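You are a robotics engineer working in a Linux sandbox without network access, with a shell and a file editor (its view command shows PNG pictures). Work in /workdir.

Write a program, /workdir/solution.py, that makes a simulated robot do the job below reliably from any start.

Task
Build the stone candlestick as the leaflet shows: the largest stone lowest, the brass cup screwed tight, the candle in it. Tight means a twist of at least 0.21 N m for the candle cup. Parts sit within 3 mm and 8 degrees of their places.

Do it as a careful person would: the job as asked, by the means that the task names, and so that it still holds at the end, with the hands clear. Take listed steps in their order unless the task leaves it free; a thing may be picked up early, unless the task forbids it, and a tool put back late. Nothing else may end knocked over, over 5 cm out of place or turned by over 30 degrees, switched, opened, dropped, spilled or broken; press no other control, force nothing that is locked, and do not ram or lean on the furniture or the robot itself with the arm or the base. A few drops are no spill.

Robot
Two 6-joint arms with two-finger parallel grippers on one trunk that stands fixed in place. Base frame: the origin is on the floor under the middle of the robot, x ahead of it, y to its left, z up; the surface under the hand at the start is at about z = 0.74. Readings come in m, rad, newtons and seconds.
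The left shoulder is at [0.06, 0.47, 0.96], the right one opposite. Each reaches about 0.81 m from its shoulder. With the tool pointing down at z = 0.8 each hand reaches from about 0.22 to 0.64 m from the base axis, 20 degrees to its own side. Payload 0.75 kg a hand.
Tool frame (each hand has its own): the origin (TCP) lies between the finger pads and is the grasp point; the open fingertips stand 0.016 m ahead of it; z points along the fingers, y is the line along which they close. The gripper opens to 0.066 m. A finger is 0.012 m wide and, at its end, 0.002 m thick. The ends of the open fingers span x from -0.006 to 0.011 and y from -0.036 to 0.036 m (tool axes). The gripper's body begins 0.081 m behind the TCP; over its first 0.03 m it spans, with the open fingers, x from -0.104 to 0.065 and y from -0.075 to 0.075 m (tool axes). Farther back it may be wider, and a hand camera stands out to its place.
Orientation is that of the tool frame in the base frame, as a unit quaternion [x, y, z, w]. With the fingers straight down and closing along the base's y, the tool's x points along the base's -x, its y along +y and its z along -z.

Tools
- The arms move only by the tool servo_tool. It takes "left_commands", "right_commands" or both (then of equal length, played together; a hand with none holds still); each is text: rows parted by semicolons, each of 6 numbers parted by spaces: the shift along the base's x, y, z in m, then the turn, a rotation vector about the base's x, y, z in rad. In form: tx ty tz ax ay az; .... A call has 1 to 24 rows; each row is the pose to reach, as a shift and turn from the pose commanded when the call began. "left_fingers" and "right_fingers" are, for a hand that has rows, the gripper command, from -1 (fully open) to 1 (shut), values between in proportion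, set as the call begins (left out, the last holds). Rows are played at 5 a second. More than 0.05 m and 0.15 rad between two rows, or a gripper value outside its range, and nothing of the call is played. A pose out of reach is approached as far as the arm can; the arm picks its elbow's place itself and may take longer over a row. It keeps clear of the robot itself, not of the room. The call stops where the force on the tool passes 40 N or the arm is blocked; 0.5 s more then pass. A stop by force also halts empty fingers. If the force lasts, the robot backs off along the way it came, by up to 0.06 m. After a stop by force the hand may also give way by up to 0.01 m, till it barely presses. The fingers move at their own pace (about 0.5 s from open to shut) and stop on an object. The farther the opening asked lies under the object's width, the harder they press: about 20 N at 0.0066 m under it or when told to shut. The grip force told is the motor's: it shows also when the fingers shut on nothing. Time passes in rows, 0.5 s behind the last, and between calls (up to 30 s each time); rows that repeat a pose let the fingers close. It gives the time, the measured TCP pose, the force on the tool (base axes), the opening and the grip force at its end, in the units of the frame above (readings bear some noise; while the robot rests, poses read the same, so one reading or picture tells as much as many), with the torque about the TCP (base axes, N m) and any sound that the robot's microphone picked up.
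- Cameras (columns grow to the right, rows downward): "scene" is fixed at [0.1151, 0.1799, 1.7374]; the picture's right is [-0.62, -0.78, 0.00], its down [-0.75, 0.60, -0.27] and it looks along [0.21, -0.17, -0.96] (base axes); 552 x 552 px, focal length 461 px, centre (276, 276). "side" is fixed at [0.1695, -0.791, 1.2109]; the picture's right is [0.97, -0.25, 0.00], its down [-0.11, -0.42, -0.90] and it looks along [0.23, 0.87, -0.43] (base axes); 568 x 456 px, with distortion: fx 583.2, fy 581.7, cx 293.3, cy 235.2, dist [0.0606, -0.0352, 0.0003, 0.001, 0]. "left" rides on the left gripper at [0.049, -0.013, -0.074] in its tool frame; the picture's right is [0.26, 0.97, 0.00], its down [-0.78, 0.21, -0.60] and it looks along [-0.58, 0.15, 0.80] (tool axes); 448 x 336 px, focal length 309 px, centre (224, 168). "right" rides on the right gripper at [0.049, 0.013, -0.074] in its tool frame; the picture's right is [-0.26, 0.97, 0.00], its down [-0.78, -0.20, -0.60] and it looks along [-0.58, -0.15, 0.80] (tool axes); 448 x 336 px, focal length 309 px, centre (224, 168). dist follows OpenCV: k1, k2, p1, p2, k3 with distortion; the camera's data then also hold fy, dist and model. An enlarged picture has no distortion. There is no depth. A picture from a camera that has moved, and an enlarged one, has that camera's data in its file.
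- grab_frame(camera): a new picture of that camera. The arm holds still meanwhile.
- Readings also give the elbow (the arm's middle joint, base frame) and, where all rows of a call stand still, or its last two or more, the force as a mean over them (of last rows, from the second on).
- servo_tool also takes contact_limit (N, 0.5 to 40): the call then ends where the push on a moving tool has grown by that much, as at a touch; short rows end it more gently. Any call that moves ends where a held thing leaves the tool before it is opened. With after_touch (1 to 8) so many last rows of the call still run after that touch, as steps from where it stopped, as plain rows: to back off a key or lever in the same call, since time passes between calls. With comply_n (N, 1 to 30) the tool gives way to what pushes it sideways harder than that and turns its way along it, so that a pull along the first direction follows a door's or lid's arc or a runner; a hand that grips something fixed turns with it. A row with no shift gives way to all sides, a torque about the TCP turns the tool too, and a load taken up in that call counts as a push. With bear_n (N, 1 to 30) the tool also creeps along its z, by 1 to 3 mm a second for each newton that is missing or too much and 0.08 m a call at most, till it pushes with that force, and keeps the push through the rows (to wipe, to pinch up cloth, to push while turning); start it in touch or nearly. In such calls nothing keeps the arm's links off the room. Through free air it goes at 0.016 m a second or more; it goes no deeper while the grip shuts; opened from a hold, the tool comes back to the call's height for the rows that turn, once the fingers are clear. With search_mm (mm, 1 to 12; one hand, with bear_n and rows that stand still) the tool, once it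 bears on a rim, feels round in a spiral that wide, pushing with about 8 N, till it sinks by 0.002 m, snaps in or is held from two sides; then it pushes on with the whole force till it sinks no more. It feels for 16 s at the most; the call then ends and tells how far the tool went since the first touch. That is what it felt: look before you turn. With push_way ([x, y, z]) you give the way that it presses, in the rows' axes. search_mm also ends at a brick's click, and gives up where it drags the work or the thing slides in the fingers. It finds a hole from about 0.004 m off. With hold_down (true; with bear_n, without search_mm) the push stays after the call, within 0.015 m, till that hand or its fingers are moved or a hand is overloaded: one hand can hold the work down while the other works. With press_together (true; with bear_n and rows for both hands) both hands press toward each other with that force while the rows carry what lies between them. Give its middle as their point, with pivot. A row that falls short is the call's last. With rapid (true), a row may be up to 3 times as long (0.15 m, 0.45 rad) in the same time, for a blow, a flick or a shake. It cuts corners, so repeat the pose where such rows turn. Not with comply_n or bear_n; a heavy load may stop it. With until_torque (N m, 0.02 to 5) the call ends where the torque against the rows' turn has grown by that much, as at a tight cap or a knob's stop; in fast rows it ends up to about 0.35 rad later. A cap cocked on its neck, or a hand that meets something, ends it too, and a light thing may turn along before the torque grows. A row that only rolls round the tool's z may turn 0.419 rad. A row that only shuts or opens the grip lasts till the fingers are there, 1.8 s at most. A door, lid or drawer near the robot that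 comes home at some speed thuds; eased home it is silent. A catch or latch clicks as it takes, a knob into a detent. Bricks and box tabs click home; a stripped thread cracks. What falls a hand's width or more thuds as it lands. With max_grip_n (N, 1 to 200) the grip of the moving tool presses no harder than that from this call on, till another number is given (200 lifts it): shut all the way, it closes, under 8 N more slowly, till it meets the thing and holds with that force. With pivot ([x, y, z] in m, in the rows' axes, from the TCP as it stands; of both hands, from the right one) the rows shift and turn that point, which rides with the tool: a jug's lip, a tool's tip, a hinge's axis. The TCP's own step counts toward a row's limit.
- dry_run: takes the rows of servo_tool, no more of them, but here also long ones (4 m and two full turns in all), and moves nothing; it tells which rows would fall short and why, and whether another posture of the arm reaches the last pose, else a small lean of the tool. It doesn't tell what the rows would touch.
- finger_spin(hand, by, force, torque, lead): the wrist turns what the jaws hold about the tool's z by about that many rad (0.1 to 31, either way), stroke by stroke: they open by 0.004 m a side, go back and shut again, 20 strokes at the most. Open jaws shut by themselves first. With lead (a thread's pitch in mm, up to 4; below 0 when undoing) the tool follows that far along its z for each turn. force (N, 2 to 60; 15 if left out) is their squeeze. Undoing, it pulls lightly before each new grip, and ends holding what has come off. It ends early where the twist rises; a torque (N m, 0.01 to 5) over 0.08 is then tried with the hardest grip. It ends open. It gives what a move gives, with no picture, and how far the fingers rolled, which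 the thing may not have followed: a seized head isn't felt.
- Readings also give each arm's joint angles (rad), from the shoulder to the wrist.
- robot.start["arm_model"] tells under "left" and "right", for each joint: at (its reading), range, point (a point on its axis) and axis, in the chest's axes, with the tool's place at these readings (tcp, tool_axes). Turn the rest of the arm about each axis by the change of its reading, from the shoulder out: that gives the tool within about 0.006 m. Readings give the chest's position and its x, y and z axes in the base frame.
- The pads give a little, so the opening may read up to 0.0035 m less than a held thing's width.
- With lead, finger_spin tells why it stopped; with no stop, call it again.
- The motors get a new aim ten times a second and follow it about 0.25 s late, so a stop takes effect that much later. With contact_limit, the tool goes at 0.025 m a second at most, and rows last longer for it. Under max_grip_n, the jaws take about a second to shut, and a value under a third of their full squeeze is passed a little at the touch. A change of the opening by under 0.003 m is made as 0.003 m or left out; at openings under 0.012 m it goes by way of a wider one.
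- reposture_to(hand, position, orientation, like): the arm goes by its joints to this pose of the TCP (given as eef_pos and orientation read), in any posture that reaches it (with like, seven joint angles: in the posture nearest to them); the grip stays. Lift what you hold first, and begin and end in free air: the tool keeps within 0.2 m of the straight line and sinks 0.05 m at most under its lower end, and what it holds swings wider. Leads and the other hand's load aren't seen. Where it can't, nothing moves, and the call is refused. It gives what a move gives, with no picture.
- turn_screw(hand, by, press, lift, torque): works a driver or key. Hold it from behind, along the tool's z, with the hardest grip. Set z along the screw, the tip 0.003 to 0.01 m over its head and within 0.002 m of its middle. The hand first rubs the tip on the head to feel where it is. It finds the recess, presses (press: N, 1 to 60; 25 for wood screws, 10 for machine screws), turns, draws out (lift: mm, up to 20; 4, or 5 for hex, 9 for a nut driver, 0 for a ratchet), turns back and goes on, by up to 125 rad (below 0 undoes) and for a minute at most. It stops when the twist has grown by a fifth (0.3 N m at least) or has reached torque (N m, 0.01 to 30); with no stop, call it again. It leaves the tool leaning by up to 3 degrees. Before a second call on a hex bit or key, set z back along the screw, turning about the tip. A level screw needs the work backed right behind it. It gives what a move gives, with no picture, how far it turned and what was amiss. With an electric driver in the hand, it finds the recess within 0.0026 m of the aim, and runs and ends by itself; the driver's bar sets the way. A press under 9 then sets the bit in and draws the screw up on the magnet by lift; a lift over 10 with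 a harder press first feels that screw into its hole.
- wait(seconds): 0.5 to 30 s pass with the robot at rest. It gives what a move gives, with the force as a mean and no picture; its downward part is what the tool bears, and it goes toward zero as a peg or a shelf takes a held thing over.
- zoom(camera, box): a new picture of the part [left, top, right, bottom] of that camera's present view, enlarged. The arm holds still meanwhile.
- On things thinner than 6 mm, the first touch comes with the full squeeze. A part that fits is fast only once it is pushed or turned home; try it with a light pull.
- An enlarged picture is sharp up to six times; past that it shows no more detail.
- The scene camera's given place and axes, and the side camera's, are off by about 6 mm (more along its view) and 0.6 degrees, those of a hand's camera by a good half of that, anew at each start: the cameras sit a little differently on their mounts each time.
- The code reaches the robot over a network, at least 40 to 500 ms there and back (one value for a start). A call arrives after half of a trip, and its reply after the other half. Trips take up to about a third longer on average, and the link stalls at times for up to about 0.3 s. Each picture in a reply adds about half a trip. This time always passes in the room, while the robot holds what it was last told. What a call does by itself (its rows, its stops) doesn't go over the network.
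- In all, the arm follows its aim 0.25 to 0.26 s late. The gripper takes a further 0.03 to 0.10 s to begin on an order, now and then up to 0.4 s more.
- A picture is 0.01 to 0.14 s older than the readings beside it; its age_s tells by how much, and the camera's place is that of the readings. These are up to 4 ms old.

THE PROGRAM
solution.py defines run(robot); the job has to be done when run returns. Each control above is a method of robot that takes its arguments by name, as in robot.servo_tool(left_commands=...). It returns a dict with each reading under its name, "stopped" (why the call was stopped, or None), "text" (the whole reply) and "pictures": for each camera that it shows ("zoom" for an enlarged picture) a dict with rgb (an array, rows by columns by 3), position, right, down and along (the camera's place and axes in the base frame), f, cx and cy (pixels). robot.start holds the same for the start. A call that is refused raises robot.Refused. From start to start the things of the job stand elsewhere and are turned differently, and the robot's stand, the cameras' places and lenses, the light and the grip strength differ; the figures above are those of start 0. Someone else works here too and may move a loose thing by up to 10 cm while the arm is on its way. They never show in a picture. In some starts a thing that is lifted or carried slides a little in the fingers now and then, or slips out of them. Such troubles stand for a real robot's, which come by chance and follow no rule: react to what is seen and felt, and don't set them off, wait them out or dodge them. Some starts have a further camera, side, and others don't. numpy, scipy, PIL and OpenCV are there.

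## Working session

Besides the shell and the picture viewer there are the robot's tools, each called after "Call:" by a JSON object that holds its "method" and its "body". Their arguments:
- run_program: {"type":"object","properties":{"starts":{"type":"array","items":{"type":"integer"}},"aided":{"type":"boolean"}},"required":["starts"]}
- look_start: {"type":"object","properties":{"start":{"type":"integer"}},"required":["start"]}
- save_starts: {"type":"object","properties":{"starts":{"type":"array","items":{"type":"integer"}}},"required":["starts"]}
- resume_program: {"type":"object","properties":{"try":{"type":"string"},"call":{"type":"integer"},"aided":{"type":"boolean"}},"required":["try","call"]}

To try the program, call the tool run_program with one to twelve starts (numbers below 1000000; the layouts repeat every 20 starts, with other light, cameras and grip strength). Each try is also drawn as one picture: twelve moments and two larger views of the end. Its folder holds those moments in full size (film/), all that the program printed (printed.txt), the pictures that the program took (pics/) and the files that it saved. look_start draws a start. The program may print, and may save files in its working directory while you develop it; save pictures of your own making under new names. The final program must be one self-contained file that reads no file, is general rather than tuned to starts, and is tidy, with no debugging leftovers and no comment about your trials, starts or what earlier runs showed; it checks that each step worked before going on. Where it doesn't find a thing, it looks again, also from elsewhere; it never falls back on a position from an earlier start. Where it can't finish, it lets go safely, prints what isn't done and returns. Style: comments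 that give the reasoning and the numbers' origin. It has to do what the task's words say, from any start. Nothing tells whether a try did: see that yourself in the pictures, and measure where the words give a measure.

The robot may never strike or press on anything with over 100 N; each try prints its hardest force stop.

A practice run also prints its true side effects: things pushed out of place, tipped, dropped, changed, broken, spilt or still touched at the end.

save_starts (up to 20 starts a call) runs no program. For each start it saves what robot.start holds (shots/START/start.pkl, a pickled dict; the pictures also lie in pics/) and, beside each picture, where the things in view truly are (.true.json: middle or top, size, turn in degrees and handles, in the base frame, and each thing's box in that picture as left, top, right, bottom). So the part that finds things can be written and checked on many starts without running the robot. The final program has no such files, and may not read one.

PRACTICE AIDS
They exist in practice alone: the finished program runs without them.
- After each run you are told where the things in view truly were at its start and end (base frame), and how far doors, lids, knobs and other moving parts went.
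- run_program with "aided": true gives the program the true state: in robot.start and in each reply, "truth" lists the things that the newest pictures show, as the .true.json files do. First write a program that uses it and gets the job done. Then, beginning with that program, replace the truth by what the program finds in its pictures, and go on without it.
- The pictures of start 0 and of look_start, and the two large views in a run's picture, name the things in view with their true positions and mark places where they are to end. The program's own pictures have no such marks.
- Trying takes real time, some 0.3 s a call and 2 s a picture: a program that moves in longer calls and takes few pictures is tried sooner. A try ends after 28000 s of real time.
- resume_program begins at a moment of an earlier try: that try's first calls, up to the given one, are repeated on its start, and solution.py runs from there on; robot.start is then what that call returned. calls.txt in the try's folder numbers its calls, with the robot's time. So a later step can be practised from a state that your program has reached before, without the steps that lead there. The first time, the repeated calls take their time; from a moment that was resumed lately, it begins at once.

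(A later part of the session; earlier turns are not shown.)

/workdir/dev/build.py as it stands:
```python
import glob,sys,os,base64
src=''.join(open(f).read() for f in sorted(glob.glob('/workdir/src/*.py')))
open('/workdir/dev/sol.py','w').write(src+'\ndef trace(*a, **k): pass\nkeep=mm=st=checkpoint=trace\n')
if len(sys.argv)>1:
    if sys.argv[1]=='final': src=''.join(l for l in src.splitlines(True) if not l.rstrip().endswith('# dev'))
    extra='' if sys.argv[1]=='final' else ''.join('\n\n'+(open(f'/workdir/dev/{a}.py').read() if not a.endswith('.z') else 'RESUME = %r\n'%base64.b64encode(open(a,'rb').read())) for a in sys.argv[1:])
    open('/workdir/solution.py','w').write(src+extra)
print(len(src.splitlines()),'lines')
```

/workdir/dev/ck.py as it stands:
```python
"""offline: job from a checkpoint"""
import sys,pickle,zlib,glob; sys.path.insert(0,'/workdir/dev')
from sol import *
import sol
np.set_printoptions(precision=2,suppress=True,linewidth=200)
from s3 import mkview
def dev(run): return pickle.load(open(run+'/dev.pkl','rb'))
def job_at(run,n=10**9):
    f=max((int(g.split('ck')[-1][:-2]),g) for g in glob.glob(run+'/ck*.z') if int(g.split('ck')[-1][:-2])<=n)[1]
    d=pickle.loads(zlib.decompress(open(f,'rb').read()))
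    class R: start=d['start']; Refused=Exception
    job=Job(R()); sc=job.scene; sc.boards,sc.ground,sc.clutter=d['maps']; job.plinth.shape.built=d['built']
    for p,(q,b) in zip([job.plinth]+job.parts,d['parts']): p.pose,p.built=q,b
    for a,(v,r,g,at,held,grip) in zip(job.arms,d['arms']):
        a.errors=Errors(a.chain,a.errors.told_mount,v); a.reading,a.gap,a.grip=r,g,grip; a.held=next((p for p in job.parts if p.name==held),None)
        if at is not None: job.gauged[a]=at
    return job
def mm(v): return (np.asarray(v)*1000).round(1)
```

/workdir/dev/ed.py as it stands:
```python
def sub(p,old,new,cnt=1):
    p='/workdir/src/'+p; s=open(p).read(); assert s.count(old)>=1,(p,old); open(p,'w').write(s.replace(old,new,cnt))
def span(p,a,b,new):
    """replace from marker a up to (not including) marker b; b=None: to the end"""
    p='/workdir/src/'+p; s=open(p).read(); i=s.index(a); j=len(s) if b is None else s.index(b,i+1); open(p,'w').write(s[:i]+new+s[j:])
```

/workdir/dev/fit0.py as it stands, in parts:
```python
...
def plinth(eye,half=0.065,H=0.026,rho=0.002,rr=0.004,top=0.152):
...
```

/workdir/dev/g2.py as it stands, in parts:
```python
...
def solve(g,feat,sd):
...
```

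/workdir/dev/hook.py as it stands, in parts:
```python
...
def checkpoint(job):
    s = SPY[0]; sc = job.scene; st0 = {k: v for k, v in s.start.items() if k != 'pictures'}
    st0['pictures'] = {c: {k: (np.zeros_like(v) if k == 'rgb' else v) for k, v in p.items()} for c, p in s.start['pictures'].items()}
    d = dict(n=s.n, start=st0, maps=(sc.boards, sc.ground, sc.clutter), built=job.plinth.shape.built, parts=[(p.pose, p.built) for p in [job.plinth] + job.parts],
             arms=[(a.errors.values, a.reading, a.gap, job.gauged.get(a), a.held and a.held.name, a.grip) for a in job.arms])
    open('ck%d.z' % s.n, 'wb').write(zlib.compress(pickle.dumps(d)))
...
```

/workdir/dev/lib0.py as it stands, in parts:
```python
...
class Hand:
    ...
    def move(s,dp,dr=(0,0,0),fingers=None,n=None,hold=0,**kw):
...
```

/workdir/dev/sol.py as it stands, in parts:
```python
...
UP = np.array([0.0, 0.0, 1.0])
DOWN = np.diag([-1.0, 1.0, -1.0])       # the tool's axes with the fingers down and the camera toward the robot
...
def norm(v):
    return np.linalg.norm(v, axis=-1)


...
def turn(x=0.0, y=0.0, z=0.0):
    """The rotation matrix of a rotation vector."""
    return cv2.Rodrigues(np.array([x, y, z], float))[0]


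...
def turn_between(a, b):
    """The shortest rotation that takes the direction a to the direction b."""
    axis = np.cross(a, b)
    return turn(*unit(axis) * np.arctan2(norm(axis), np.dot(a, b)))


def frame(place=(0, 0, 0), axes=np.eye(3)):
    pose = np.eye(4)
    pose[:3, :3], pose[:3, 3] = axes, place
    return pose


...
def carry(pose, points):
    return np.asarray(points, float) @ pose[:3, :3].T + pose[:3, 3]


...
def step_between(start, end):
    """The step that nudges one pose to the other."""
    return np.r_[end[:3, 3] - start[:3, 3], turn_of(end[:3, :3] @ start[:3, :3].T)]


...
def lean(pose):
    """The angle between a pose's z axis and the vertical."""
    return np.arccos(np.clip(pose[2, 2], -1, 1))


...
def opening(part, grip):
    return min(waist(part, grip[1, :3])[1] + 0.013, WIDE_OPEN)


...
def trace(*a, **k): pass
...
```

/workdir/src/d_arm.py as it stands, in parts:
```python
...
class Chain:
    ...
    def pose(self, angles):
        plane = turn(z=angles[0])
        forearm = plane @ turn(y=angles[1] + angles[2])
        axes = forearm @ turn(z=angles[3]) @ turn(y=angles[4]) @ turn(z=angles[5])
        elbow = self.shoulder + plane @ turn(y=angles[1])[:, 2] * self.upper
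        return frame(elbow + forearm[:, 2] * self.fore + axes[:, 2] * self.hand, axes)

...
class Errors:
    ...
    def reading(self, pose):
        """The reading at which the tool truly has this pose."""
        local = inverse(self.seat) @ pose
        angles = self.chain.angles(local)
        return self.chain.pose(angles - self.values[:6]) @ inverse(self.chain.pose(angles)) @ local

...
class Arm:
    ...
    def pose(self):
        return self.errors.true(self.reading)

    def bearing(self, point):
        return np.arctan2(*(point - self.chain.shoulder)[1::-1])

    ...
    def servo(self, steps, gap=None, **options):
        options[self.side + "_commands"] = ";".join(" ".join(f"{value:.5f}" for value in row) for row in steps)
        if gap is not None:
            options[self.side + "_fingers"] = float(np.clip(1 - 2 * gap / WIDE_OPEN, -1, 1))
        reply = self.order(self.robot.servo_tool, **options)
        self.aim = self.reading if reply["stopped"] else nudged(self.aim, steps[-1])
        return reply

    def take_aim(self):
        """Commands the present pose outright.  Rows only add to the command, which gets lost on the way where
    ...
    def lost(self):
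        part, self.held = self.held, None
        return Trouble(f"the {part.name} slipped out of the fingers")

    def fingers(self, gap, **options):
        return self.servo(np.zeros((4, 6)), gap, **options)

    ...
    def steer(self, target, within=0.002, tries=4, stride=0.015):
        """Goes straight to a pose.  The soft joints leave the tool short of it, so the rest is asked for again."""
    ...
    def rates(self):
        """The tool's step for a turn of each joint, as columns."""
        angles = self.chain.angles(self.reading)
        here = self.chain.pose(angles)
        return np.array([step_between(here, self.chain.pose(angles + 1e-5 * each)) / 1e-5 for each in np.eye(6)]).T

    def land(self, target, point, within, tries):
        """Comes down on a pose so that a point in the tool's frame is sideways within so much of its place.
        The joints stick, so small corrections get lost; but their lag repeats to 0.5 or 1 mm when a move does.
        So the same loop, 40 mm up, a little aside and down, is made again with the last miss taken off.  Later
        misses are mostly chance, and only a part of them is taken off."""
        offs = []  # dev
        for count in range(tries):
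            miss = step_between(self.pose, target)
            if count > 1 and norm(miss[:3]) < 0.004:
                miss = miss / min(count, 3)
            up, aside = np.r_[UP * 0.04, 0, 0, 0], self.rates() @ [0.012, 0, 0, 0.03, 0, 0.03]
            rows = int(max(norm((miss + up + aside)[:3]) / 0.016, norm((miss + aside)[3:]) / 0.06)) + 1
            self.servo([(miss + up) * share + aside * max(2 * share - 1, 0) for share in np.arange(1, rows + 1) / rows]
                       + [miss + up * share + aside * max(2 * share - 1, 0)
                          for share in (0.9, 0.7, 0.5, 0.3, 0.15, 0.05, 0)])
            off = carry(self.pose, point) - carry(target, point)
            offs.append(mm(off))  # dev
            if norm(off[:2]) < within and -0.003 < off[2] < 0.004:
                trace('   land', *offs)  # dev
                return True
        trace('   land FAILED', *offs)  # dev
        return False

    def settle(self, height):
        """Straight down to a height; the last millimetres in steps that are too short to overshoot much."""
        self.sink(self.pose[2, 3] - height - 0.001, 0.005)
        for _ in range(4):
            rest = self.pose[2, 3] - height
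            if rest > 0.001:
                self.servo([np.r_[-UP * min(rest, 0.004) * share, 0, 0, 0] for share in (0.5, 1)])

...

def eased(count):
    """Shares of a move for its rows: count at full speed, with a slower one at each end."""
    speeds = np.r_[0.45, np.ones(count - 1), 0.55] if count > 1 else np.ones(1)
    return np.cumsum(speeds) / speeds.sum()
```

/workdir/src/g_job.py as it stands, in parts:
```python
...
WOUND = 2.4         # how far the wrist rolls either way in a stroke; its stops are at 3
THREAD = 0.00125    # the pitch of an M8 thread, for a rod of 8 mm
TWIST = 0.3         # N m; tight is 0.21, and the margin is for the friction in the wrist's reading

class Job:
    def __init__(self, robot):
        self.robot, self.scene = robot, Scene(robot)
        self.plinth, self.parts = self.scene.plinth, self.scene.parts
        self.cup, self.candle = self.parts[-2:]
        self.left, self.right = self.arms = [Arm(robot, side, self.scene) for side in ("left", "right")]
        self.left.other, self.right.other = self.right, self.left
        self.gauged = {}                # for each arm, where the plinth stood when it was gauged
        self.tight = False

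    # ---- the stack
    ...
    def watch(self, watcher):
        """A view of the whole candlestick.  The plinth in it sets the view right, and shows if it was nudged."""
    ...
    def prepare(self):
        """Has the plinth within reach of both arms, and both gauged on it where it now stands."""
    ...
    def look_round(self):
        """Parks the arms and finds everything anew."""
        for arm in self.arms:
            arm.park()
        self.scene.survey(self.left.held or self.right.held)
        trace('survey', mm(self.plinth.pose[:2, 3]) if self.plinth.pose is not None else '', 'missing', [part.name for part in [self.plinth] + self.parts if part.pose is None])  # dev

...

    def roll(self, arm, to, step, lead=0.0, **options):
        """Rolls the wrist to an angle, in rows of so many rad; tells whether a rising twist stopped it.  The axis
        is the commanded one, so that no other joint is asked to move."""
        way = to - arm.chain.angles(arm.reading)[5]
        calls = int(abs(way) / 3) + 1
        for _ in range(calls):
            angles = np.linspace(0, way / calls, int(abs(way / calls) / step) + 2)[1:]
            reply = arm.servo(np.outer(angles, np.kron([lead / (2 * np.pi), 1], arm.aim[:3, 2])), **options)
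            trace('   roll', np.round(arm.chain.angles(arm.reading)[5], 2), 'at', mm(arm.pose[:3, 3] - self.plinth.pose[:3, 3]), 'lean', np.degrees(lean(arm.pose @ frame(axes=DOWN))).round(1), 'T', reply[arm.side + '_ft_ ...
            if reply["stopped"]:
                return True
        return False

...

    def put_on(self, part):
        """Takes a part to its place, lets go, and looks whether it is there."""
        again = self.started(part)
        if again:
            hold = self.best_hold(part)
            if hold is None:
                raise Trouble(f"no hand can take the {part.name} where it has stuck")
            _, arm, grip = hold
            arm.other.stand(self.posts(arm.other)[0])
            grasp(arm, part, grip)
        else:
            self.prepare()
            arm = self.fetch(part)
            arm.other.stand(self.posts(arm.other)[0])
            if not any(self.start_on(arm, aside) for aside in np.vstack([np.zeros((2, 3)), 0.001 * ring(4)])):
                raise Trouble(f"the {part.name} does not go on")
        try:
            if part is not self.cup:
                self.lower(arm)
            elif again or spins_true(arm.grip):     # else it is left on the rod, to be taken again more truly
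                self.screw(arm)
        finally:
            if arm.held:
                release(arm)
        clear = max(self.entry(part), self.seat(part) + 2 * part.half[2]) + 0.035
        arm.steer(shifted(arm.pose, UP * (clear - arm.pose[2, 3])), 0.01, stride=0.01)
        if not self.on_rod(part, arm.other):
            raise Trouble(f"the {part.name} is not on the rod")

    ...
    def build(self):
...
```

```bash
cd /workdir; sed -n 1,20p runs/021_start8/trace.txt | cut -c1-200; python3 - <<'E'
import pickle
d=pickle.load(open('runs/021_start8/dev.pkl','rb'))
for i,x in enumerate(d):
    if x.get('part')=='cup' and x['tag']=='exam': print(i,x['n'],x['truth']['centre'],(x['fit'][:3,3]*1000).round())
E
```

```text
9 survey [459.4 -85.1] missing []
9 spot [380. -40.] []
9 slide left 0.66 0.6 [459.4 -85.1] [380. -40.]
34 gauge left [2.42 1.88 1.89 1.52 1.04 1.86] [-0.63 0.2 -0.61 1.98 2.55 4.37]
38  rod 0.9 [-0.8 0.2 -0.1] mm [-0.1 -0. 0.1] deg
40  gap 7.1
51 survey [388.2 -38.7] missing []
76 gauge left [2.92 3.3 3.17 2.12 1.68 2.84] [-0.71 0.48 -0.72 1.94 2.6 4.26]
101 gauge right [1.61 1.16 3.68 3.19 2.74 3.28] [-0.12 -0.07 -0.26 0.12 -0.7 1.53]
104 survey [388.2 -38.7] missing []
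104 == cup
113   examine cup [0.93 0.09] [-0.1 -2.3 0.2] mm [0.2 0. -0.1] deg at [350.2 -362.1 765.2] lean 0.0
119   examine cup [0.15 0.14] [0.5 9. 13. ] mm [0. -0. -0.3] deg at [351.5 -351.1 776.4] lean 0.0
119 TROUBLE the cup is not where it was
127 survey [388.2 -38.7] missing []
136   examine cup [0.92 0.85] [1. -1. -1.4] mm [0.1 -0. 0.1] deg at [410.1 -366.2 763.6] lean 0.0
136  take cup right cost 0.25 slant 0.0
142   near 0.87 [-0.3 -0.3 0.2] mm [-0.7 0. -0. ] deg pad [1.5 -0.8 34.1]
144    land [0.2 1.7 -0.5] [-0.4 0. 0. ]
147   near 0.86 [-0.1 0. 0.1] mm [0.1 0.1 -0. ] deg pad [-1.1 -0.1 -0.7]
28 113 [0.414, -0.361, 0.765] [ 350. -362.  765.]
29 113 [0.414, -0.361, 0.765] [ 350. -362.  765.]
30 119 [0.414, -0.361, 0.765] [ 352. -351.  776.]
31 119 [0.414, -0.361, 0.765] [ 352. -351.  776.]
35 136 [0.414, -0.361, 0.765] [ 410. -366.  764.]
36 136 [0.414, -0.361, 0.765] [ 410. -366.  764.]
```

```bash
cd /workdir; python3 - <<'E'
import sys; sys.path.insert(0,'dev')
from ed import *
span('d_arm.py','    def land(self','    def settle(self','''    def land(self, target, point, within, tries):
        """Comes down on a pose so that a point in the tool's frame is sideways within so much of its place.
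        The joints stick, so small corrections get lost; but their lag repeats to 0.5 mm when a move does.  So
        the same loop, up and slowly down, is made again with the last miss taken off.  Later misses are mostly
        chance, and only a part of them is taken off."""
        angles = self.chain.angles(self.errors.reading(target))
        # Each joint has to turn well beyond its stickiness, which is 0.04 rad in the shoulder and under 0.01 in
        # the others.  Together the turns lift the hand by about 50 mm, and do not lead it aside.
        loop = np.array([0.012, -0.07, -0.045, -0.03, 0.115, 0])
        down = np.array([step_between(self.chain.pose(angles), self.chain.pose(angles + loop * share))
                         for share in (1, 0.85, 0.7, 0.55, 0.42, 0.3, 0.2, 0.14, 0.09, 0.05, 0.02, 0)])
        offs = []  # dev
        for count in range(tries):
            miss = step_between(self.pose, target)
            if count > 1 and norm(miss[:3]) < 0.003:
                miss = miss / min(count, 3)
            # The way up begins straight, since the fingers may be round a part.
            clear = np.r_[UP * (max(miss[2], 0) + 0.008), 0, 0, 0]
            self.servo([*paced(0 * clear, clear), *paced(clear, miss + down[0]), *(miss + down[1:])][-24:])
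            off = carry(self.pose, point) - carry(target, point)
            offs.append(mm(off))  # dev
            if norm(off[:2]) < within and -0.002 < off[2] < 0.003:
                trace('   land', *offs)  # dev
                return True
        trace('   land FAILED', *offs)  # dev
        return False

''')
sub('d_arm.py','''def eased(count):''','''def paced(first, last):
    """Rows that lead from one row to another, by no more than 18 mm and 0.07 rad each."""
    count = int(max(norm((last - first)[:3]) / 0.018, norm((last - first)[3:]) / 0.07)) + 1
    return np.linspace(first, last, count + 1)[1:]


def eased(count):''')
E
cat > dev/t1.py <<'E'
from ck import *
job=job_at('runs/021_start8'); arm=job.right
for place,pitch in (((0.38,-0.04,0.935),0),((0.38,-0.04,0.985),.15),((0.38,-0.04,0.93),.5),((0.38,-0.04,0.93),.8),((0.36,-0.25,0.77),0),((0.3,-0.4,0.77),0),((0.5,-0.2,0.77),0),((0.55,-0.1,0.77),.5),((0.28,-0.47,0.77),-.4)):
    t=frame(place,turn(z=arm.bearing(np.array(place)))@turn(y=-pitch)@DOWN); q=arm.chain.angles(t); b=arm.bearing(np.array(place))
    arm.reading=t; up=np.linalg.solve(arm.rates(),np.r_[UP*.04,0,0,0])
    o=[turn(z=-b)@step_between(t,arm.chain.pose(q+l))[:3] for l in (np.array([0.012,-0.07,-0.045,-0.03,0.115,0]),)]
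    print(place,pitch,q.round(2),'up',up.round(3)[[1,2,4]],'loop rad,tan,z',*map(mm,o))
E
python3 dev/build.py; python3 dev/t1.py
```

```text
1863 lines
(0.38, -0.04, 0.935) 0 [0.93 0.88 0.75 0.   1.51 0.  ] up [-0.01 -0.11  0.12] loop rad,tan,z [-13.9   0.3  50.6]
(0.38, -0.04, 0.985) 0.15 [ 0.93  0.74  0.84  0.    1.41 -0.  ] up [-0.   -0.13  0.13] loop rad,tan,z [-17.9   0.2  48.4]
(0.38, -0.04, 0.93) 0.5 [0.93 0.56 1.4  0.   0.68 0.  ] up [-0.05 -0.06  0.12] loop rad,tan,z [-7.3  2.1 43.4]
(0.38, -0.04, 0.93) 0.8 [ 0.93  0.48  1.67  0.    0.2  -0.  ] up [-0.07 -0.05  0.12] loop rad,tan,z [-2.4  4.6 39.2]
(0.36, -0.25, 0.77) 0 [0.63 0.65 1.82 0.   0.68 0.  ] up [-0.1  -0.    0.11] loop rad,tan,z [ 8.2  0.3 35.4]
(0.3, -0.4, 0.77) 0 [ 0.28  0.41  2.29  0.    0.44 -0.  ] up [-0.16 -0.01  0.16] loop rad,tan,z [10.4 -0.1 24.4]
(0.5, -0.2, 0.77) 0 [ 0.55  1.01  1.1   0.    1.03 -0.  ] up [-0.07 -0.01  0.08] loop rad,tan,z [ 3.9  0.8 48.3]
(0.55, -0.1, 0.77) 0.5 [0.65 1.06 1.09 0.   0.49 0.  ] up [-0.08  0.01  0.07] loop rad,tan,z [ 6.1  4.  48.3]
(0.28, -0.47, 0.77) -0.4 [-0.    0.55  2.11 -0.    0.88 -0.  ] up [-0.14  0.    0.13] loop rad,tan,z [11.2 -2.2 28.2]
```

```bash
cd /workdir; python3 - <<'E'
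import sys; sys.path.insert(0,'dev')
from ed import *
sub('d_arm.py',''', *(miss + down[1:])][-24:])''',''', *(miss + down[1:])])''')
span('g_job.py','    def roll(self','    def put_on(self','''    def roll(self, arm, to, step, **options):
        """Rolls the wrist to an angle, in rows of so many rad; tells whether a rising twist stopped it.  The axis
        is the commanded one, so that no other joint is asked to move."""
        way = to - arm.chain.angles(arm.reading)[5]
        calls = int(abs(way) / 3) + 1
        for _ in range(calls):
            angles = np.linspace(0, way / calls, int(abs(way / calls) / step) + 2)[1:]
            reply = arm.servo(np.outer(angles, np.r_[0, 0, 0, arm.aim[:3, 2]]), **options)
            trace('   roll', np.round(arm.chain.angles(arm.reading)[5], 2), 'at', mm(arm.pose[:3, 3] - self.plinth.pose[:3, 3]), 'lean', np.degrees(lean(arm.pose @ frame(axes=DOWN))).round(1), 'T', reply[arm.side + '_ft_torque'][2], 'gap', mm(arm.gap))  # dev
            if reply["stopped"]:
                return True
        return False

    def tighten(self, arm):
        """Turns on in small steps till the wrist reads the full twist.  A call's own stop will not do for that: it
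        overshoots and then draws back, which loosens the cup again."""
        log = []  # dev
        for _ in range(40):
            reply = arm.servo([np.r_[0, 0, 0, 0.015 * arm.aim[:3, 2]]])
            twist = -arm.pose[:3, 2] @ reply[arm.side + "_ft_torque"]
            log.append('%.3f:%.2f' % (arm.chain.angles(arm.reading)[5], twist))  # dev
            if twist > TWIST:
                break
        trace('  tighten', *log)  # dev
        return twist > TWIST

    def screw(self, arm):
        """Turns the cup down, stroke by stroke, until it is tight."""
        checkpoint(self)  # dev
        place, gap = np.r_[(arm.pose @ arm.grip)[:2, 3], arm.pose[2, 3]], opening(self.cup, arm.grip)
        arm.take_aim()
        for stroke in range(10):
            if stroke:
                arm.fingers(gap)
                self.roll(arm, -WOUND, 0.4)
                # Left to itself, the arm would sag onto the dish.
                arm.steer(frame(place, turn_between(arm.pose[:3, 2], -UP) @ arm.pose[:3, :3]), 0.0015, 3, 0.003)
                arm.fingers(0.0)
                if arm.gap < 2 * self.cup.half[0] - 0.005:
                    raise arm.lost()
            if self.roll(arm, WOUND - 0.2, 0.135, until_torque=SNUG) and self.tighten(arm):
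                self.tight = True
                return

''')
span('g_job.py','THREAD = ','\n\nclass Job','''SNUG, TWIST = 0.12, 0.3     # N m; tight is 0.21, and the wrist's own friction reads as up to 0.07
''')
E
cat > dev/x8.py <<'E'
def yaws(job, arm, tag):
    job.watch(arm.other); t = SPY[0].truth; trace('  yaws', tag, t['cup']['yaw'], t['plinth']['yaw'], t['cup']['centre'], sorted(set(t['cup']) - {'name', 'centre', 'size', 'yaw', 'tilt', 'foot_top_z'}))
_t = Job.tighten
def tighten(self, arm):
    global TWIST
    yaws(self, arm, 'stop'); TWIST = 0.3; r = _t(self, arm); yaws(self, arm, 'tight')
    if r: TWIST = 0.6; _t(self, arm); yaws(self, arm, 'over')
    return r
Job.tighten = tighten
def main(job):
    job.look_round(); job.prepare()
    for p in job.parts[:7]: p.built = True
    job.build()
E
python3 dev/build.py hook x8
```

```text
1875 lines
```

Call:
{"method": "run_program", "body": {"starts": [2,6,8,12,16,17], "aided": true}}

```text
start 2: the program ran to its end; ended at 764 s after 430 calls; force stops 0; side effects: none; picture: runs/023_start2/film.png
truly, at the start (base frame, m): slate plinth middle [0.497, 0.041, 0.816], turned -98.0 degrees; drilled stone middle [0.523, 0.215, 0.76], turned 178.0 degrees; drilled stone middle [0.416, 0.4, 0.759], turned 6.0 degrees; drilled stone middle [0.299, 0.01, 0.75], turned -170.0 degrees; drilled stone middle [0.286, 0.347, 0.757], turned -69.0 degrees; drilled stone middle [0.36, 0.27, 0.757], turned 143.0 degrees; wooden collar middle [0.374, -0.17, 0.761], turned 86.0 degrees; drip dish middle [0.458, -0.18, 0.76], turned 86.0 degrees; candle middle [0.457, -0.265, 0.798], turned 86.0 degrees; candle cup middle [0.368, -0.259, 0.765], turned 86.0 degrees; fittings board middle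 [0.415, -0.218, 0.752], turned -94.0 degrees; stone board middle [0.386, 0.305, 0.744], turned -77.0 degrees
truly, at the end (base frame, m): slate plinth middle [0.353, -0.043, 0.816], turned -123.0 degrees; drilled stone middle [0.523, 0.215, 0.76], turned 178.0 degrees; drilled stone middle [0.416, 0.4, 0.759], turned 6.0 degrees; drilled stone middle [0.495, -0.367, 0.75], turned -121.0 degrees; drilled stone middle [0.286, 0.347, 0.757], turned -69.0 degrees; drilled stone middle [0.36, 0.27, 0.757], turned 143.0 degrees; wooden collar middle [0.367, -0.175, 0.761], turned 84.0 degrees; drip dish middle [0.451, -0.188, 0.76], turned 85.0 degrees; candle middle [0.353, -0.043, 0.948], turned 110.0 degrees; candle cup middle [0.353, -0.043, 0.901], turned -145.0 degrees; stone board middle [0.386, 0.305, 0.744], turned -77.0 degrees
274 the plinth is not where it was
done 430 937

start 6: the program ran to its end; ended at 689 s after 395 calls; force stops 0; side effects: none; picture: runs/023_start6/film.png
truly, at the start (base frame, m): slate plinth middle [0.526, -0.085, 0.816], turned -151.0 degrees; drilled stone middle [0.536, 0.078, 0.752], turned -144.0 degrees; drilled stone middle [0.424, 0.312, 0.759], turned -1.0 degrees; drilled stone middle [0.362, -0.07, 0.75], turned 42.0 degrees; drilled stone middle [0.278, 0.212, 0.757], turned 103.0 degrees; drilled stone middle [0.432, 0.226, 0.757], turned 20.0 degrees; wooden collar middle [0.374, -0.286, 0.761], turned 88.0 degrees; drip dish middle [0.459, -0.294, 0.76], turned 88.0 degrees; candle middle [0.461, -0.379, 0.798], turned 88.0 degrees; candle cup middle [0.359, -0.352, 0.765], turned -121.0 degrees; stone board middle [0.382, 0.221, 0.744], turned -84.0 degrees; fittings board middle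 [0.417, -0.332, 0.752], turned -92.0 degrees
truly, at the end (base frame, m): slate plinth middle [0.383, -0.04, 0.816], turned 154.0 degrees; drilled stone middle [0.536, 0.078, 0.752], turned -144.0 degrees; drilled stone middle [0.424, 0.312, 0.759], turned -1.0 degrees; drilled stone middle [0.544, -0.446, 0.75], turned 2.0 degrees; drilled stone middle [0.278, 0.212, 0.757], turned 103.0 degrees; drilled stone middle [0.432, 0.226, 0.757], turned 20.0 degrees; wooden collar middle [0.369, -0.285, 0.761], turned 85.0 degrees; drip dish middle [0.453, -0.297, 0.76], turned 86.0 degrees; candle middle [0.384, -0.04, 0.948], turned 135.0 degrees; candle cup middle [0.383, -0.04, 0.901], turned 16.0 degrees; fittings board middle [0.41, -0.333, 0.752], turned -95.0 degrees
255 the plinth is not where it was
done 395 848

start 8: the program ran to its end; ended at 552 s after 311 calls; force stops 0; side effects: none; picture: runs/023_start8/film.png
truly, at the start (base frame, m): slate plinth middle [0.464, -0.079, 0.816], turned 35.0 degrees; drilled stone middle [0.316, 0.087, 0.758], turned -168.0 degrees; drilled stone middle [0.398, 0.351, 0.759], turned 179.0 degrees; drilled stone middle [0.509, 0.13, 0.758], turned 144.0 degrees; drilled stone middle [0.305, 0.353, 0.757], turned -78.0 degrees; drilled stone middle [0.407, 0.194, 0.757], turned 6.0 degrees; wooden collar middle [0.365, -0.277, 0.761], turned 91.0 degrees; drip dish middle [0.45, -0.281, 0.76], turned 91.0 degrees; candle middle [0.457, -0.366, 0.798], turned 91.0 degrees; candle cup middle [0.355, -0.355, 0.765], turned -131.0 degrees; fittings board middle [0.411, -0.321, 0.752], turned -89.0 degrees; stone board middle [0.392, 0.23, 0.744], turned -86.0 degrees
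truly, at the end (base frame, m): slate plinth middle [0.391, -0.035, 0.816], turned 33.0 degrees; drilled stone middle [0.316, 0.087, 0.758], turned -168.0 degrees; drilled stone middle [0.398, 0.351, 0.759], turned 179.0 degrees; drilled stone middle [0.509, 0.13, 0.758], turned 144.0 degrees; drilled stone middle [0.305, 0.353, 0.757], turned -78.0 degrees; drilled stone middle [0.407, 0.194, 0.757], turned 6.0 degrees; wooden collar middle [0.36, -0.276, 0.761], turned 88.0 degrees; drip dish middle [0.444, -0.283, 0.76], turned 89.0 degrees; candle middle [0.391, -0.035, 0.948], turned 121.0 degrees; candle cup middle [0.391, -0.035, 0.901], turned 25.0 degrees; fittings board middle [0.403, -0.322, 0.752], turned -92.0 degrees
done 311 699

start 12: the program ran to its end; ended at 602 s after 333 calls; force stops 0; side effects: none; picture: runs/023_start12/film.png
truly, at the start (base frame, m): slate plinth middle [0.447, -0.111, 0.816], turned -99.0 degrees; drilled stone middle [0.522, 0.084, 0.757], turned -79.0 degrees; drilled stone middle [0.427, 0.281, 0.759], turned -1.0 degrees; drilled stone middle [0.298, 0.305, 0.758], turned -28.0 degrees; drilled stone middle [0.412, 0.402, 0.749], turned -39.0 degrees; drilled stone middle [0.353, 0.196, 0.757], turned -91.0 degrees; wooden collar middle [0.375, -0.269, 0.761], turned 83.0 degrees; drip dish middle [0.459, -0.283, 0.76], turned 83.0 degrees; candle middle [0.454, -0.368, 0.798], turned 83.0 degrees; candle cup middle [0.377, -0.346, 0.765], turned -147.0 degrees; fittings board middle [0.415, -0.318, 0.752], turned -97.0 degrees; stone board middle [0.385, 0.191, 0.744], turned -84.0 degrees
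truly, at the end (base frame, m): slate plinth middle [0.379, -0.033, 0.816], turned -123.0 degrees; drilled stone middle [0.522, 0.084, 0.757], turned -79.0 degrees; drilled stone middle [0.427, 0.281, 0.759], turned -1.0 degrees; drilled stone middle [0.298, 0.305, 0.758], turned -28.0 degrees; drilled stone middle [0.412, 0.402, 0.749], turned -39.0 degrees; drilled stone middle [0.353, 0.196, 0.757], turned -91.0 degrees; wooden collar middle [0.37, -0.269, 0.761], turned 81.0 degrees; drip dish middle [0.453, -0.287, 0.76], turned 81.0 degrees; candle middle [0.38, -0.033, 0.948], turned 131.0 degrees; candle cup middle [0.379, -0.033, 0.901], turned 2.0 degrees; fittings board middle [0.408, -0.32, 0.752], turned -99.0 degrees
203 the plinth is not where it was
done 333 738

start 16: the program ran to its end; ended at 607 s after 327 calls; force stops 0; side effects: none; picture: runs/023_start16/film.png
truly, at the start (base frame, m): slate plinth middle [0.526, 0.001, 0.816], turned 43.0 degrees; drilled stone middle [0.44, 0.168, 0.76], turned -25.0 degrees; drilled stone middle [0.389, 0.377, 0.759], turned 45.0 degrees; drilled stone middle [0.301, 0.144, 0.758], turned -95.0 degrees; drilled stone middle [0.344, 0.058, 0.749], turned -61.0 degrees; drilled stone middle [0.416, 0.266, 0.757], turned 8.0 degrees; wooden collar middle [0.361, -0.229, 0.761], turned 98.0 degrees; drip dish middle [0.446, -0.222, 0.76], turned 98.0 degrees; candle middle [0.463, -0.305, 0.798], turned 98.0 degrees; candle cup middle [0.374, -0.319, 0.765], turned 98.0 degrees; stone board middle [0.366, 0.272, 0.744], turned -96.0 degrees; fittings board middle [0.412, -0.267, 0.752], turned -82.0 degrees
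truly, at the end (base frame, m): slate plinth middle [0.412, -0.056, 0.816], turned -57.0 degrees; drilled stone middle [0.44, 0.168, 0.76], turned -25.0 degrees; drilled stone middle [0.389, 0.377, 0.759], turned 45.0 degrees; drilled stone middle [0.301, 0.144, 0.758], turned -95.0 degrees; drilled stone middle [0.344, 0.058, 0.749], turned -61.0 degrees; drilled stone middle [0.416, 0.266, 0.757], turned 8.0 degrees; wooden collar middle [0.356, -0.23, 0.761], turned 97.0 degrees; drip dish middle [0.441, -0.225, 0.76], turned 97.0 degrees; candle middle [0.412, -0.056, 0.948], turned 130.0 degrees; candle cup middle [0.412, -0.056, 0.901], turned 158.0 degrees
done 327 733

start 17: the program ran to its end; ended at 663 s after 355 calls; force stops 0; side effects: none; picture: runs/023_start17/film.png
truly, at the start (base frame, m): slate plinth middle [0.495, -0.076, 0.816], turned 164.0 degrees; drilled stone middle [0.317, -0.151, 0.752], turned 117.0 degrees; drilled stone middle [0.468, 0.312, 0.759], turned 77.0 degrees; drilled stone middle [0.338, 0.027, 0.75], turned -79.0 degrees; drilled stone middle [0.51, 0.158, 0.755], turned 128.0 degrees; drilled stone middle [0.37, 0.192, 0.757], turned -177.0 degrees; wooden collar middle [0.35, -0.309, 0.761], turned 107.0 degrees; drip dish middle [0.433, -0.288, 0.76], turned 107.0 degrees; candle middle [0.463, -0.368, 0.798], turned 107.0 degrees; candle cup middle [0.396, -0.364, 0.765], turned 65.0 degrees; fittings board middle [0.407, -0.338, 0.752], turned -73.0 degrees; stone board middle [0.401, 0.221, 0.744], turned -110.0 degrees
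truly, at the end (base frame, m): slate plinth middle [0.391, -0.034, 0.816], turned 170.0 degrees; drilled stone middle [0.317, -0.151, 0.752], turned 117.0 degrees; drilled stone middle [0.468, 0.312, 0.759], turned 77.0 degrees; drilled stone middle [0.43, 0.148, 0.758], turned -87.0 degrees; drilled stone middle [0.51, 0.158, 0.755], turned 128.0 degrees; drilled stone middle [0.37, 0.192, 0.757], turned -177.0 degrees; wooden collar middle [0.343, -0.307, 0.761], turned 105.0 degrees; drip dish middle [0.427, -0.29, 0.76], turned 105.0 degrees; candle middle [0.391, -0.035, 0.948], turned 154.0 degrees; candle cup middle [0.391, -0.034, 0.901], turned -131.0 degrees; fittings board middle [0.398, -0.338, 0.752], turned -75.0 degrees
done 355 794
```

```bash
cd /workdir; for s in 2 6 8 12 16 17; do echo "--- $s"; grep -E "yaws|tighten|stopped" runs/023_start$s/trace.txt | cut -c1-520 | sed 's/stopped: stopped in//; s/the commanded pose.*//' | head -12; done
```

```text
--- 2
267   [ row 5 (right hand): the torque grew by the amount asked; 
268   yaws stop -137.0 -122.0 [0.353, -0.044, 0.901] []
272   tighten 0.462:-0.15 0.463:0.06 0.463:0.23 0.476:0.34
304   [ row 2 (right hand): the torque grew by the amount asked; 
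305   yaws stop -140.0 -122.0 [0.353, -0.044, 0.901] []
310   tighten 0.221:-0.28 0.221:-0.04 0.222:0.21 0.228:0.27 0.244:0.31
311   yaws tight -142.0 -122.0 [0.353, -0.044, 0.901] []
351   tighten 0.261:0.35 0.277:0.39 0.285:0.44 0.303:0.45 0.318:0.40 0.336:0.43 0.348:0.36 0.365:0.39 0.381:0.40 0.394:0.39 0.419:0.26 0.433:0.26 0.453:0.25 0.461:0.26 0.478:0.29 0.484:0.31 0.510:0.29 0.518:0.38 0.536:0.42 0.542:0.45 0.564:0.32 0.576:0.45 0.587:0.49 0.603:0.45 0.616:0.48 0.636:0.56 0.647:0.47 0.672:0.45 0.678:0.53 0.687:0.57 0.710:0.48 0.730:0.48 0.740:0.52 0.760:0.47 0.770:0.50 0.791:0.44 0.802:0.46 0.820:0.49 0.831:0.49 0.858:0.36
352   yaws over -145.0 -123.0 [0.353, -0.043, 0.901] []
--- 6
253   [ row 10 (right hand): the torque grew by the amount asked; 
285   [ row 2 (right hand): the torque grew by the amount asked; 
286   yaws stop 26.0 156.0 [0.384, -0.042, 0.901] []
291   tighten 0.226:-0.11 0.229:0.07 0.229:0.25 0.242:0.29 0.257:0.35
292   yaws tight 25.0 156.0 [0.384, -0.042, 0.901] []
332   tighten 0.274:0.34 0.286:0.34 0.300:0.34 0.314:0.30 0.329:0.35 0.343:0.34 0.365:0.35 0.376:0.32 0.393:0.34 0.410:0.32 0.425:0.36 0.435:0.39 0.451:0.47 0.468:0.44 0.482:0.46 0.492:0.45 0.505:0.45 0.521:0.46 0.536:0.51 0.549:0.48 0.569:0.48 0.585:0.47 0.598:0.46 0.618:0.44 0.630:0.45 0.645:0.44 0.662:0.43 0.685:0.16 0.709:0.24 0.713:0.26 0.736:0.26 0.745:0.27 0.760:0.28 0.781:0.21 0.786:0.32 0.805:0.32 0.820:0.39 0.839:0.33 0.851:0.33 0.866:0.35
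333   yaws over 16.0 154.0 [0.384, -0.04, 0.901] []
--- 8
209   [ row 17 (right hand): the torque grew by the amount asked; 
210   yaws stop 43.0 39.0 [0.391, -0.037, 0.901] []
217   tighten -0.134:-0.14 -0.132:0.07 -0.125:0.23 -0.117:0.30 -0.096:0.28 -0.083:0.27 -0.071:0.34
218   yaws tight 40.0 39.0 [0.391, -0.037, 0.901] []
258   tighten -0.058:0.34 -0.044:0.33 -0.023:0.33 -0.010:0.36 0.000:0.29 0.028:0.30 0.037:0.33 0.050:0.34 0.061:0.33 0.079:0.34 0.093:0.36 0.112:0.32 0.125:0.33 0.135:0.43 0.147:0.48 0.160:0.49 0.179:0.49 0.191:0.51 0.204:0.53 0.224:0.52 0.234:0.51 0.254:0.50 0.269:0.49 0.280:0.49 0.300:0.50 0.316:0.44 0.333:0.43 0.348:0.36 0.362:0.41 0.374:0.39 0.392:0.39 0.406:0.40 0.428:0.38 0.443:0.40 0.463:0.26 0.485:0.13 0.495:0.17 0.514:0.17 0.524:0.22 0.546:0.14
259   yaws over 25.0 33.0 [0.391, -0.035, 0.901] []
--- 12
201   [ row 4 (right hand): the torque grew by the amount asked; 
234   [ row 2 (right hand): the torque grew by the amount asked; 
235   yaws stop 7.0 -121.0 [0.38, -0.032, 0.901] []
239   tighten 0.189:-0.19 0.191:0.07 0.191:0.29 0.202:0.38
240   yaws tight 6.0 -121.0 [0.38, -0.032, 0.901] []
280   tighten 0.221:0.29 0.234:0.33 0.247:0.31 0.262:0.31 0.272:0.40 0.290:0.36 0.309:0.39 0.316:0.39 0.338:0.36 0.351:0.32 0.370:0.31 0.383:0.28 0.401:0.37 0.419:0.29 0.433:0.35 0.450:0.21 0.460:0.35 0.484:0.23 0.492:0.29 0.513:0.22 0.525:0.31 0.537:0.31 0.560:0.21 0.573:0.27 0.589:0.22 0.600:0.19 0.618:0.33 0.626:0.21 0.642:0.31 0.654:0.37 0.665:0.32 0.686:0.40 0.697:0.44 0.711:0.53 0.724:0.50 0.735:0.52 0.753:0.48 0.766:0.51 0.783:0.39 0.796:0.45
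281   yaws over 2.0 -123.0 [0.379, -0.033, 0.901] []
--- 16
224   [ row 14 (right hand): the torque grew by the amount asked; 
225   yaws stop 176.0 -54.0 [0.412, -0.054, 0.901] []
232   tighten -0.708:-0.01 -0.703:0.23 -0.696:0.29 -0.675:0.24 -0.665:0.22 -0.645:0.28 -0.638:0.31
233   yaws tight 172.0 -54.0 [0.412, -0.054, 0.901] []
273   tighten -0.620:0.27 -0.599:0.29 -0.595:0.19 -0.578:0.26 -0.563:0.29 -0.548:0.33 -0.536:0.36 -0.518:0.33 -0.502:0.30 -0.489:0.29 -0.472:0.32 -0.455:0.28 -0.436:0.33 -0.420:0.24 -0.412:0.30 -0.391:0.14 -0.373:0.24 -0.361:0.24 -0.348:0.24 -0.323:0.24 -0.312:0.18 -0.294:0.19 -0.280:0.15 -0.266:0.21 -0.245:0.14 -0.232:0.12 -0.220:0.19 -0.207:0.23 -0.198:0.28 -0.182:0.24 -0.166:0.29 -0.157:0.31 -0.133:0.32 -0.123:0.34 -0.111:0.33 -0.093:0.35 -0.084:0.36 -0.066:0.35 -0.050:0.34 -0.033:0.36
274   yaws over 158.0 -57.0 [0.412, -0.056, 0.901] []
--- 17
73   [ row 9 (left hand): the held thing left the tool; 
250   [ row 6 (right hand): the torque grew by the amount asked; 
251   yaws stop -130.0 171.0 [0.391, -0.035, 0.901] []
257   tighten -1.813:-0.02 -1.813:0.09 -1.805:0.23 -1.793:0.28 -1.774:0.28 -1.761:0.33
258   yaws tight -130.0 171.0 [0.391, -0.035, 0.901] []
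298   tighten -1.747:0.33 -1.735:0.35 -1.721:0.37 -1.707:0.32 -1.688:0.32 -1.672:0.30 -1.656:0.28 -1.642:0.29 -1.625:0.31 -1.604:0.25 -1.594:0.23 -1.577:0.25 -1.558:0.16 -1.531:0.09 -1.520:0.09 -1.505:0.14 -1.496:0.16 -1.480:0.15 -1.464:0.11 -1.453:0.16 -1.430:0.12 -1.423:0.23 -1.406:0.25 -1.400:0.23 -1.383:0.23 -1.368:0.22 -1.349:0.19 -1.336:0.27 -1.319:0.20 -1.304:0.26 -1.279:0.11 -1.272:0.16 -1.259:0.19 -1.246:0.20 -1.222:0.17 -1.207:0.13 -1.196:0.18 -1.184:0.22 -1.152:0.02 -1.137:0.06
299   yaws over -131.0 170.0 [0.391, -0.033, 0.901] []
```

```bash
cd /workdir; for s in 6 16 12; do echo "--- $s"; grep -E "started|roll|stopped|watch|aim|TROUBLE|survey" runs/023_start$s/trace.txt | awk '/started/{f=1} f' | cut -c1-130 | head -34; done; python3 - <<'E'
import pickle
for s in (6,16,12,2):
    d=pickle.load(open(f'runs/023_start{s}/dev.pkl','rb')); o=[]
    for x in d:
        y=x['tplinth']['yaw']
        if not o or o[-1][1]!=y: o.append((x['n'],y))
    print(s,o)
E
```

```text
--- 6
187   started [2.2 -0.2 -3.2] hand 914.9
190   watch 0.95 [0.3 -0.4 -0.2] mm [-0. -0. -0.] deg
201   aim was [2.3 0.4 -4. ] mm [-0.6 -0.5 -0.1] deg
202   aim now [0. 0. 0.] mm [0. 0. 0.] deg
203    roll 2.19 at [-0.7 -0.4 175.8] lean 0.2 T 0.05 gap 28.1
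205    roll -0.09 at [-1.1 -1.2 169.9] lean 0.4 T 0.01 gap 41.1
206    roll -2.39 at [-1.7 -2.1 168.5] lean 0.9 T 0.0 gap 41.1
211    roll -0.1 at [-0.8 -0.2 173.3] lean 0.3 T 0.05 gap 27.8
212    roll 2.2 at [-0.4 -0.1 172.7] lean 0.3 T 0.03 gap 27.8
214    roll -0.09 at [-0. 0.3 173.6] lean 0.3 T 0.01 gap 41.7
215    roll -2.4 at [-0.1 0.3 174.4] lean 0.1 T 0.0 gap 41.7
220    roll -0.1 at [-2. -3.2 176.2] lean 0.4 T 0.01 gap 27.8
221    roll 2.19 at [-2.8 -2.8 176.1] lean 0.5 T 0.05 gap 27.8
223    roll -0.09 at [-1.8 -2. 177.4] lean 0.1 T 0.0 gap 41.7
224    roll -2.38 at [-1.5 -1.9 178.1] lean 0.1 T 0.0 gap 41.7
229    roll -0.1 at [-4.8 0.6 183.6] lean 0.1 T 0.07 gap 25.0
230    roll 2.19 at [-7.1 8.2 181.5] lean 1.1 T 0.02 gap 24.8
232    roll -0.08 at [-0.3 1.3 180.9] lean 0.6 T 0.01 gap 41.8
233    roll -2.38 at [-0.5 0.8 181.2] lean 0.4 T 0.04 gap 41.8
237    roll -0.1 at [-3.4 3.7 176.2] lean 0.7 T 0.02 gap 27.3
238    roll 2.2 at [-3.5 3.9 176.6] lean 0.7 T 0.03 gap 27.3
240    roll -0.09 at [-0.4 -0.3 175.8] lean 0.2 T 0.03 gap 41.3
241    roll -2.39 at [-0.2 -0.3 176.1] lean 0.3 T 0.03 gap 41.3
244    roll -0.11 at [-3.5 2.5 174.3] lean 0.3 T 0.08 gap 27.4
245    roll 2.19 at [-4. 3.5 175. ] lean 0.5 T 0.03 gap 27.3
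247    roll -0.09 at [-1.2 -0.9 174.9] lean 0.2 T -0.03 gap 41.3
248    roll -2.39 at [-0.9 -0.6 174.8] lean 0.2 T 0.01 gap 41.4
253   [stopped: stopped in row 10 (right hand): the torque grew by the amount asked; the commanded pose is now the measured one]
253    roll -1.36 at [-1.2 -2.3 174.1] lean 0.5 T -0.29 gap 27.3
254   watch 0.42 [0.4 -3.1 1.6] mm [-0.1 -0. -1.6] deg
255 TROUBLE the plinth is not where it was
265 survey [380.5 -44.1] missing []
269   watch 0.93 [-0.8 1. 0. ] mm [0.4 0.1 -0. ] deg
283   aim was [0.5 -1.3 -6.3] mm [1.6 0.7 -1.5] deg
--- 16
158   started [-1.3 0.5 -3.7] hand 916.7
161   watch 0.96 [-0.3 0.4 0.2] mm [-0. -0. -0.] deg
172   aim was [0.7 1.8 -2.9] mm [-0.5 -0.7 0.1] deg
173   aim now [0. 0. 0.] mm [0. 0. 0.] deg
174    roll 2.19 at [1. -1.3 175.2] lean 0.1 T 0.04 gap 27.9
176    roll -0.09 at [-0.4 -2.9 166.5] lean 0.9 T 0.03 gap 41.7
177    roll -2.39 at [-0.7 -3.2 166.5] lean 1.2 T 0.01 gap 41.7
182    roll -0.1 at [0.3 -3.3 169.3] lean 0.6 T 0.05 gap 27.6
183    roll 2.19 at [-0.6 -4.3 169.3] lean 0.8 T 0.05 gap 27.6
185    roll -0.08 at [-0.2 -3.3 171.5] lean 0.7 T 0.02 gap 41.7
186    roll -2.38 at [-0.1 -2.7 171.9] lean 0.4 T 0.01 gap 41.7
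191    roll -0.09 at [-0.8 -2.9 179.1] lean 0.4 T 0.05 gap 27.6
192    roll 2.2 at [-0.2 -2. 178.4] lean 0.3 T 0.05 gap 27.3
194    roll -0.09 at [0.7 -0.3 182.5] lean 0.6 T -0.03 gap 41.4
195    roll -2.38 at [1.8 -0.2 184. ] lean 0.7 T 0.02 gap 41.4
199    roll -0.1 at [-0.1 -4.4 176.7] lean 0.5 T 0.05 gap 27.9
200    roll 2.2 at [-0.9 -2.9 176.1] lean 0.5 T 0.06 gap 27.9
202    roll -0.08 at [0.2 -1.2 178.2] lean 0.2 T 0.04 gap 41.1
203    roll -2.38 at [0.4 -1.5 178.5] lean 0.2 T 0.01 gap 41.1
207    roll -0.1 at [0.7 -5.5 173.7] lean 0.5 T 0.06 gap 27.6
208    roll 2.19 at [0.5 -4.2 173.5] lean 0.4 T 0.04 gap 27.6
210    roll -0.09 at [0.7 -3.6 172.6] lean 0.2 T 0.0 gap 41.7
211    roll -2.39 at [0.8 -3. 174.1] lean 0.1 T -0.04 gap 41.7
216    roll -0.1 at [2.1 -6.4 174.6] lean 0.5 T 0.04 gap 27.3
217    roll 2.19 at [1.7 -5.1 174.5] lean 0.5 T 0.08 gap 27.3
219    roll -0.08 at [-1.3 -1.5 175.8] lean 0.2 T 0.03 gap 41.4
220    roll -2.38 at [-0.8 -0.9 176. ] lean 0.2 T -0.03 gap 41.4
224   [stopped: stopped in row 14 (right hand): the torque grew by the amount asked; the commanded pose is now the measured one]
224    roll -0.71 at [1.9 -5.5 175.2] lean 0.6 T -0.25 gap 27.9
225   watch 0.96 [1.8 -4.5 -0.4] mm [-0. -0.2 -20.2] deg
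233   watch 0.97 [-0. 0. -0.5] mm [-0. -0.1 -0. ] deg
274   watch 0.97 [-0.4 -1.7 -0.5] mm [-0.1 -0.1 -2.1] deg
277   watch 0.97 [-0.3 -1.8 -0.5] mm [-0.1 -0.2 -0. ] deg
304   watch 0.99 [-0.2 -1.9 -0.7] mm [-0. -0.2 0. ] deg
--- 12
157   started [-1.3 0.1 -3.2] hand 919.4
157   aim was [1.9 0.5 -8. ] mm [1.5 -0.4 0.1] deg
158   aim now [-1.4 0.1 -0.2] mm [-0.1 -0.1 0. ] deg
159    roll -0.11 at [0.5 -0.8 179.2] lean 0.4 T 0.08 gap 27.3
160    roll 2.19 at [0.5 -0.2 178.5] lean 0.4 T 0.06 gap 27.3
162    roll -0.09 at [-0.5 -1.7 172.8] lean 1.2 T -0.02 gap 41.2
163    roll -2.39 at [-0.8 -2.6 169.8] lean 1.4 T -0.04 gap 41.2
168    roll -0.09 at [0.5 -0.6 178.4] lean 0.3 T 0.04 gap 27.7
169    roll 2.2 at [-0.2 -0.8 178.2] lean 0.2 T 0.03 gap 27.7
171    roll -0.08 at [-0.2 0.4 179.4] lean 0.4 T -0.01 gap 41.8
172    roll -2.39 at [-0.2 0.2 180.1] lean 0.4 T -0.02 gap 41.8
175    roll -0.11 at [-1.2 -1.2 180.3] lean 0.1 T 0.08 gap 27.9
176    roll 2.19 at [-2.1 -1.1 179.8] lean 0.3 T 0.06 gap 27.9
178    roll -0.09 at [-0.2 0.2 183.3] lean 0.4 T 0.04 gap 40.9
179    roll -2.39 at [0.2 0.7 183.6] lean 0.5 T 0.04 gap 40.9
182    roll -0.11 at [-2.4 -1.7 181.1] lean 0.2 T 0.01 gap 27.3
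183    roll 2.19 at [-3.9 1.2 181. ] lean 0.3 T 0.01 gap 27.3
185    roll -0.09 at [-1.4 -0.4 182.3] lean 0.3 T -0.02 gap 41.2
186    roll -2.38 at [-1.1 -0.3 183.7] lean 0.3 T 0.0 gap 41.2
191    roll -0.1 at [-3.7 -0.5 180.2] lean 0.6 T 0.06 gap 27.3
192    roll 2.2 at [-4.1 4. 179.7] lean 0.6 T 0.02 gap 27.3
194    roll -0.09 at [0.5 -0.9 179.2] lean 0.2 T 0.06 gap 41.2
195    roll -2.39 at [0.5 -1.2 178.1] lean 0.3 T 0.01 gap 41.2
200    roll -0.1 at [-4. 1.7 182. ] lean 0.3 T 0.05 gap 27.1
201   [stopped: stopped in row 4 (right hand): the torque grew by the amount asked; the commanded pose is now the measured one]
201    roll 0.3 at [-8.5 4.2 182.1] lean 0.6 T -0.07 gap 25.8
202   watch 0.35 [-5.7 1.7 0.9] mm [-0.4 -0. -13. ] deg
203 TROUBLE the plinth is not where it was
213 survey [384.3 -32.7] missing []
217   watch 0.9 [-0. 1.1 1. ] mm [0.3 0.1 -0. ] deg
232   aim was [-1.8 -1. -9.3] mm [-0.7 0.5 -0.7] deg
233   aim now [0. 0. 0.] mm [0. 0. 0.] deg
234   [stopped: stopped in row 2 (right hand): the torque grew by the amount asked; the commanded pose is now the measured one]
234    roll 0.19 at [0.5 -0.2 171.4] lean 0.3 T -0.3 gap 27.9
6 [(8, -151.0), (84, -164.0), (254, 156.0), (336, 154.0)]
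16 [(9, 43.0), (52, 56.0), (277, -57.0)]
12 [(9, -99.0), (202, -121.0), (284, -123.0)]
2 [(8, -98.0), (113, -89.0), (273, -122.0), (356, -123.0)]
```

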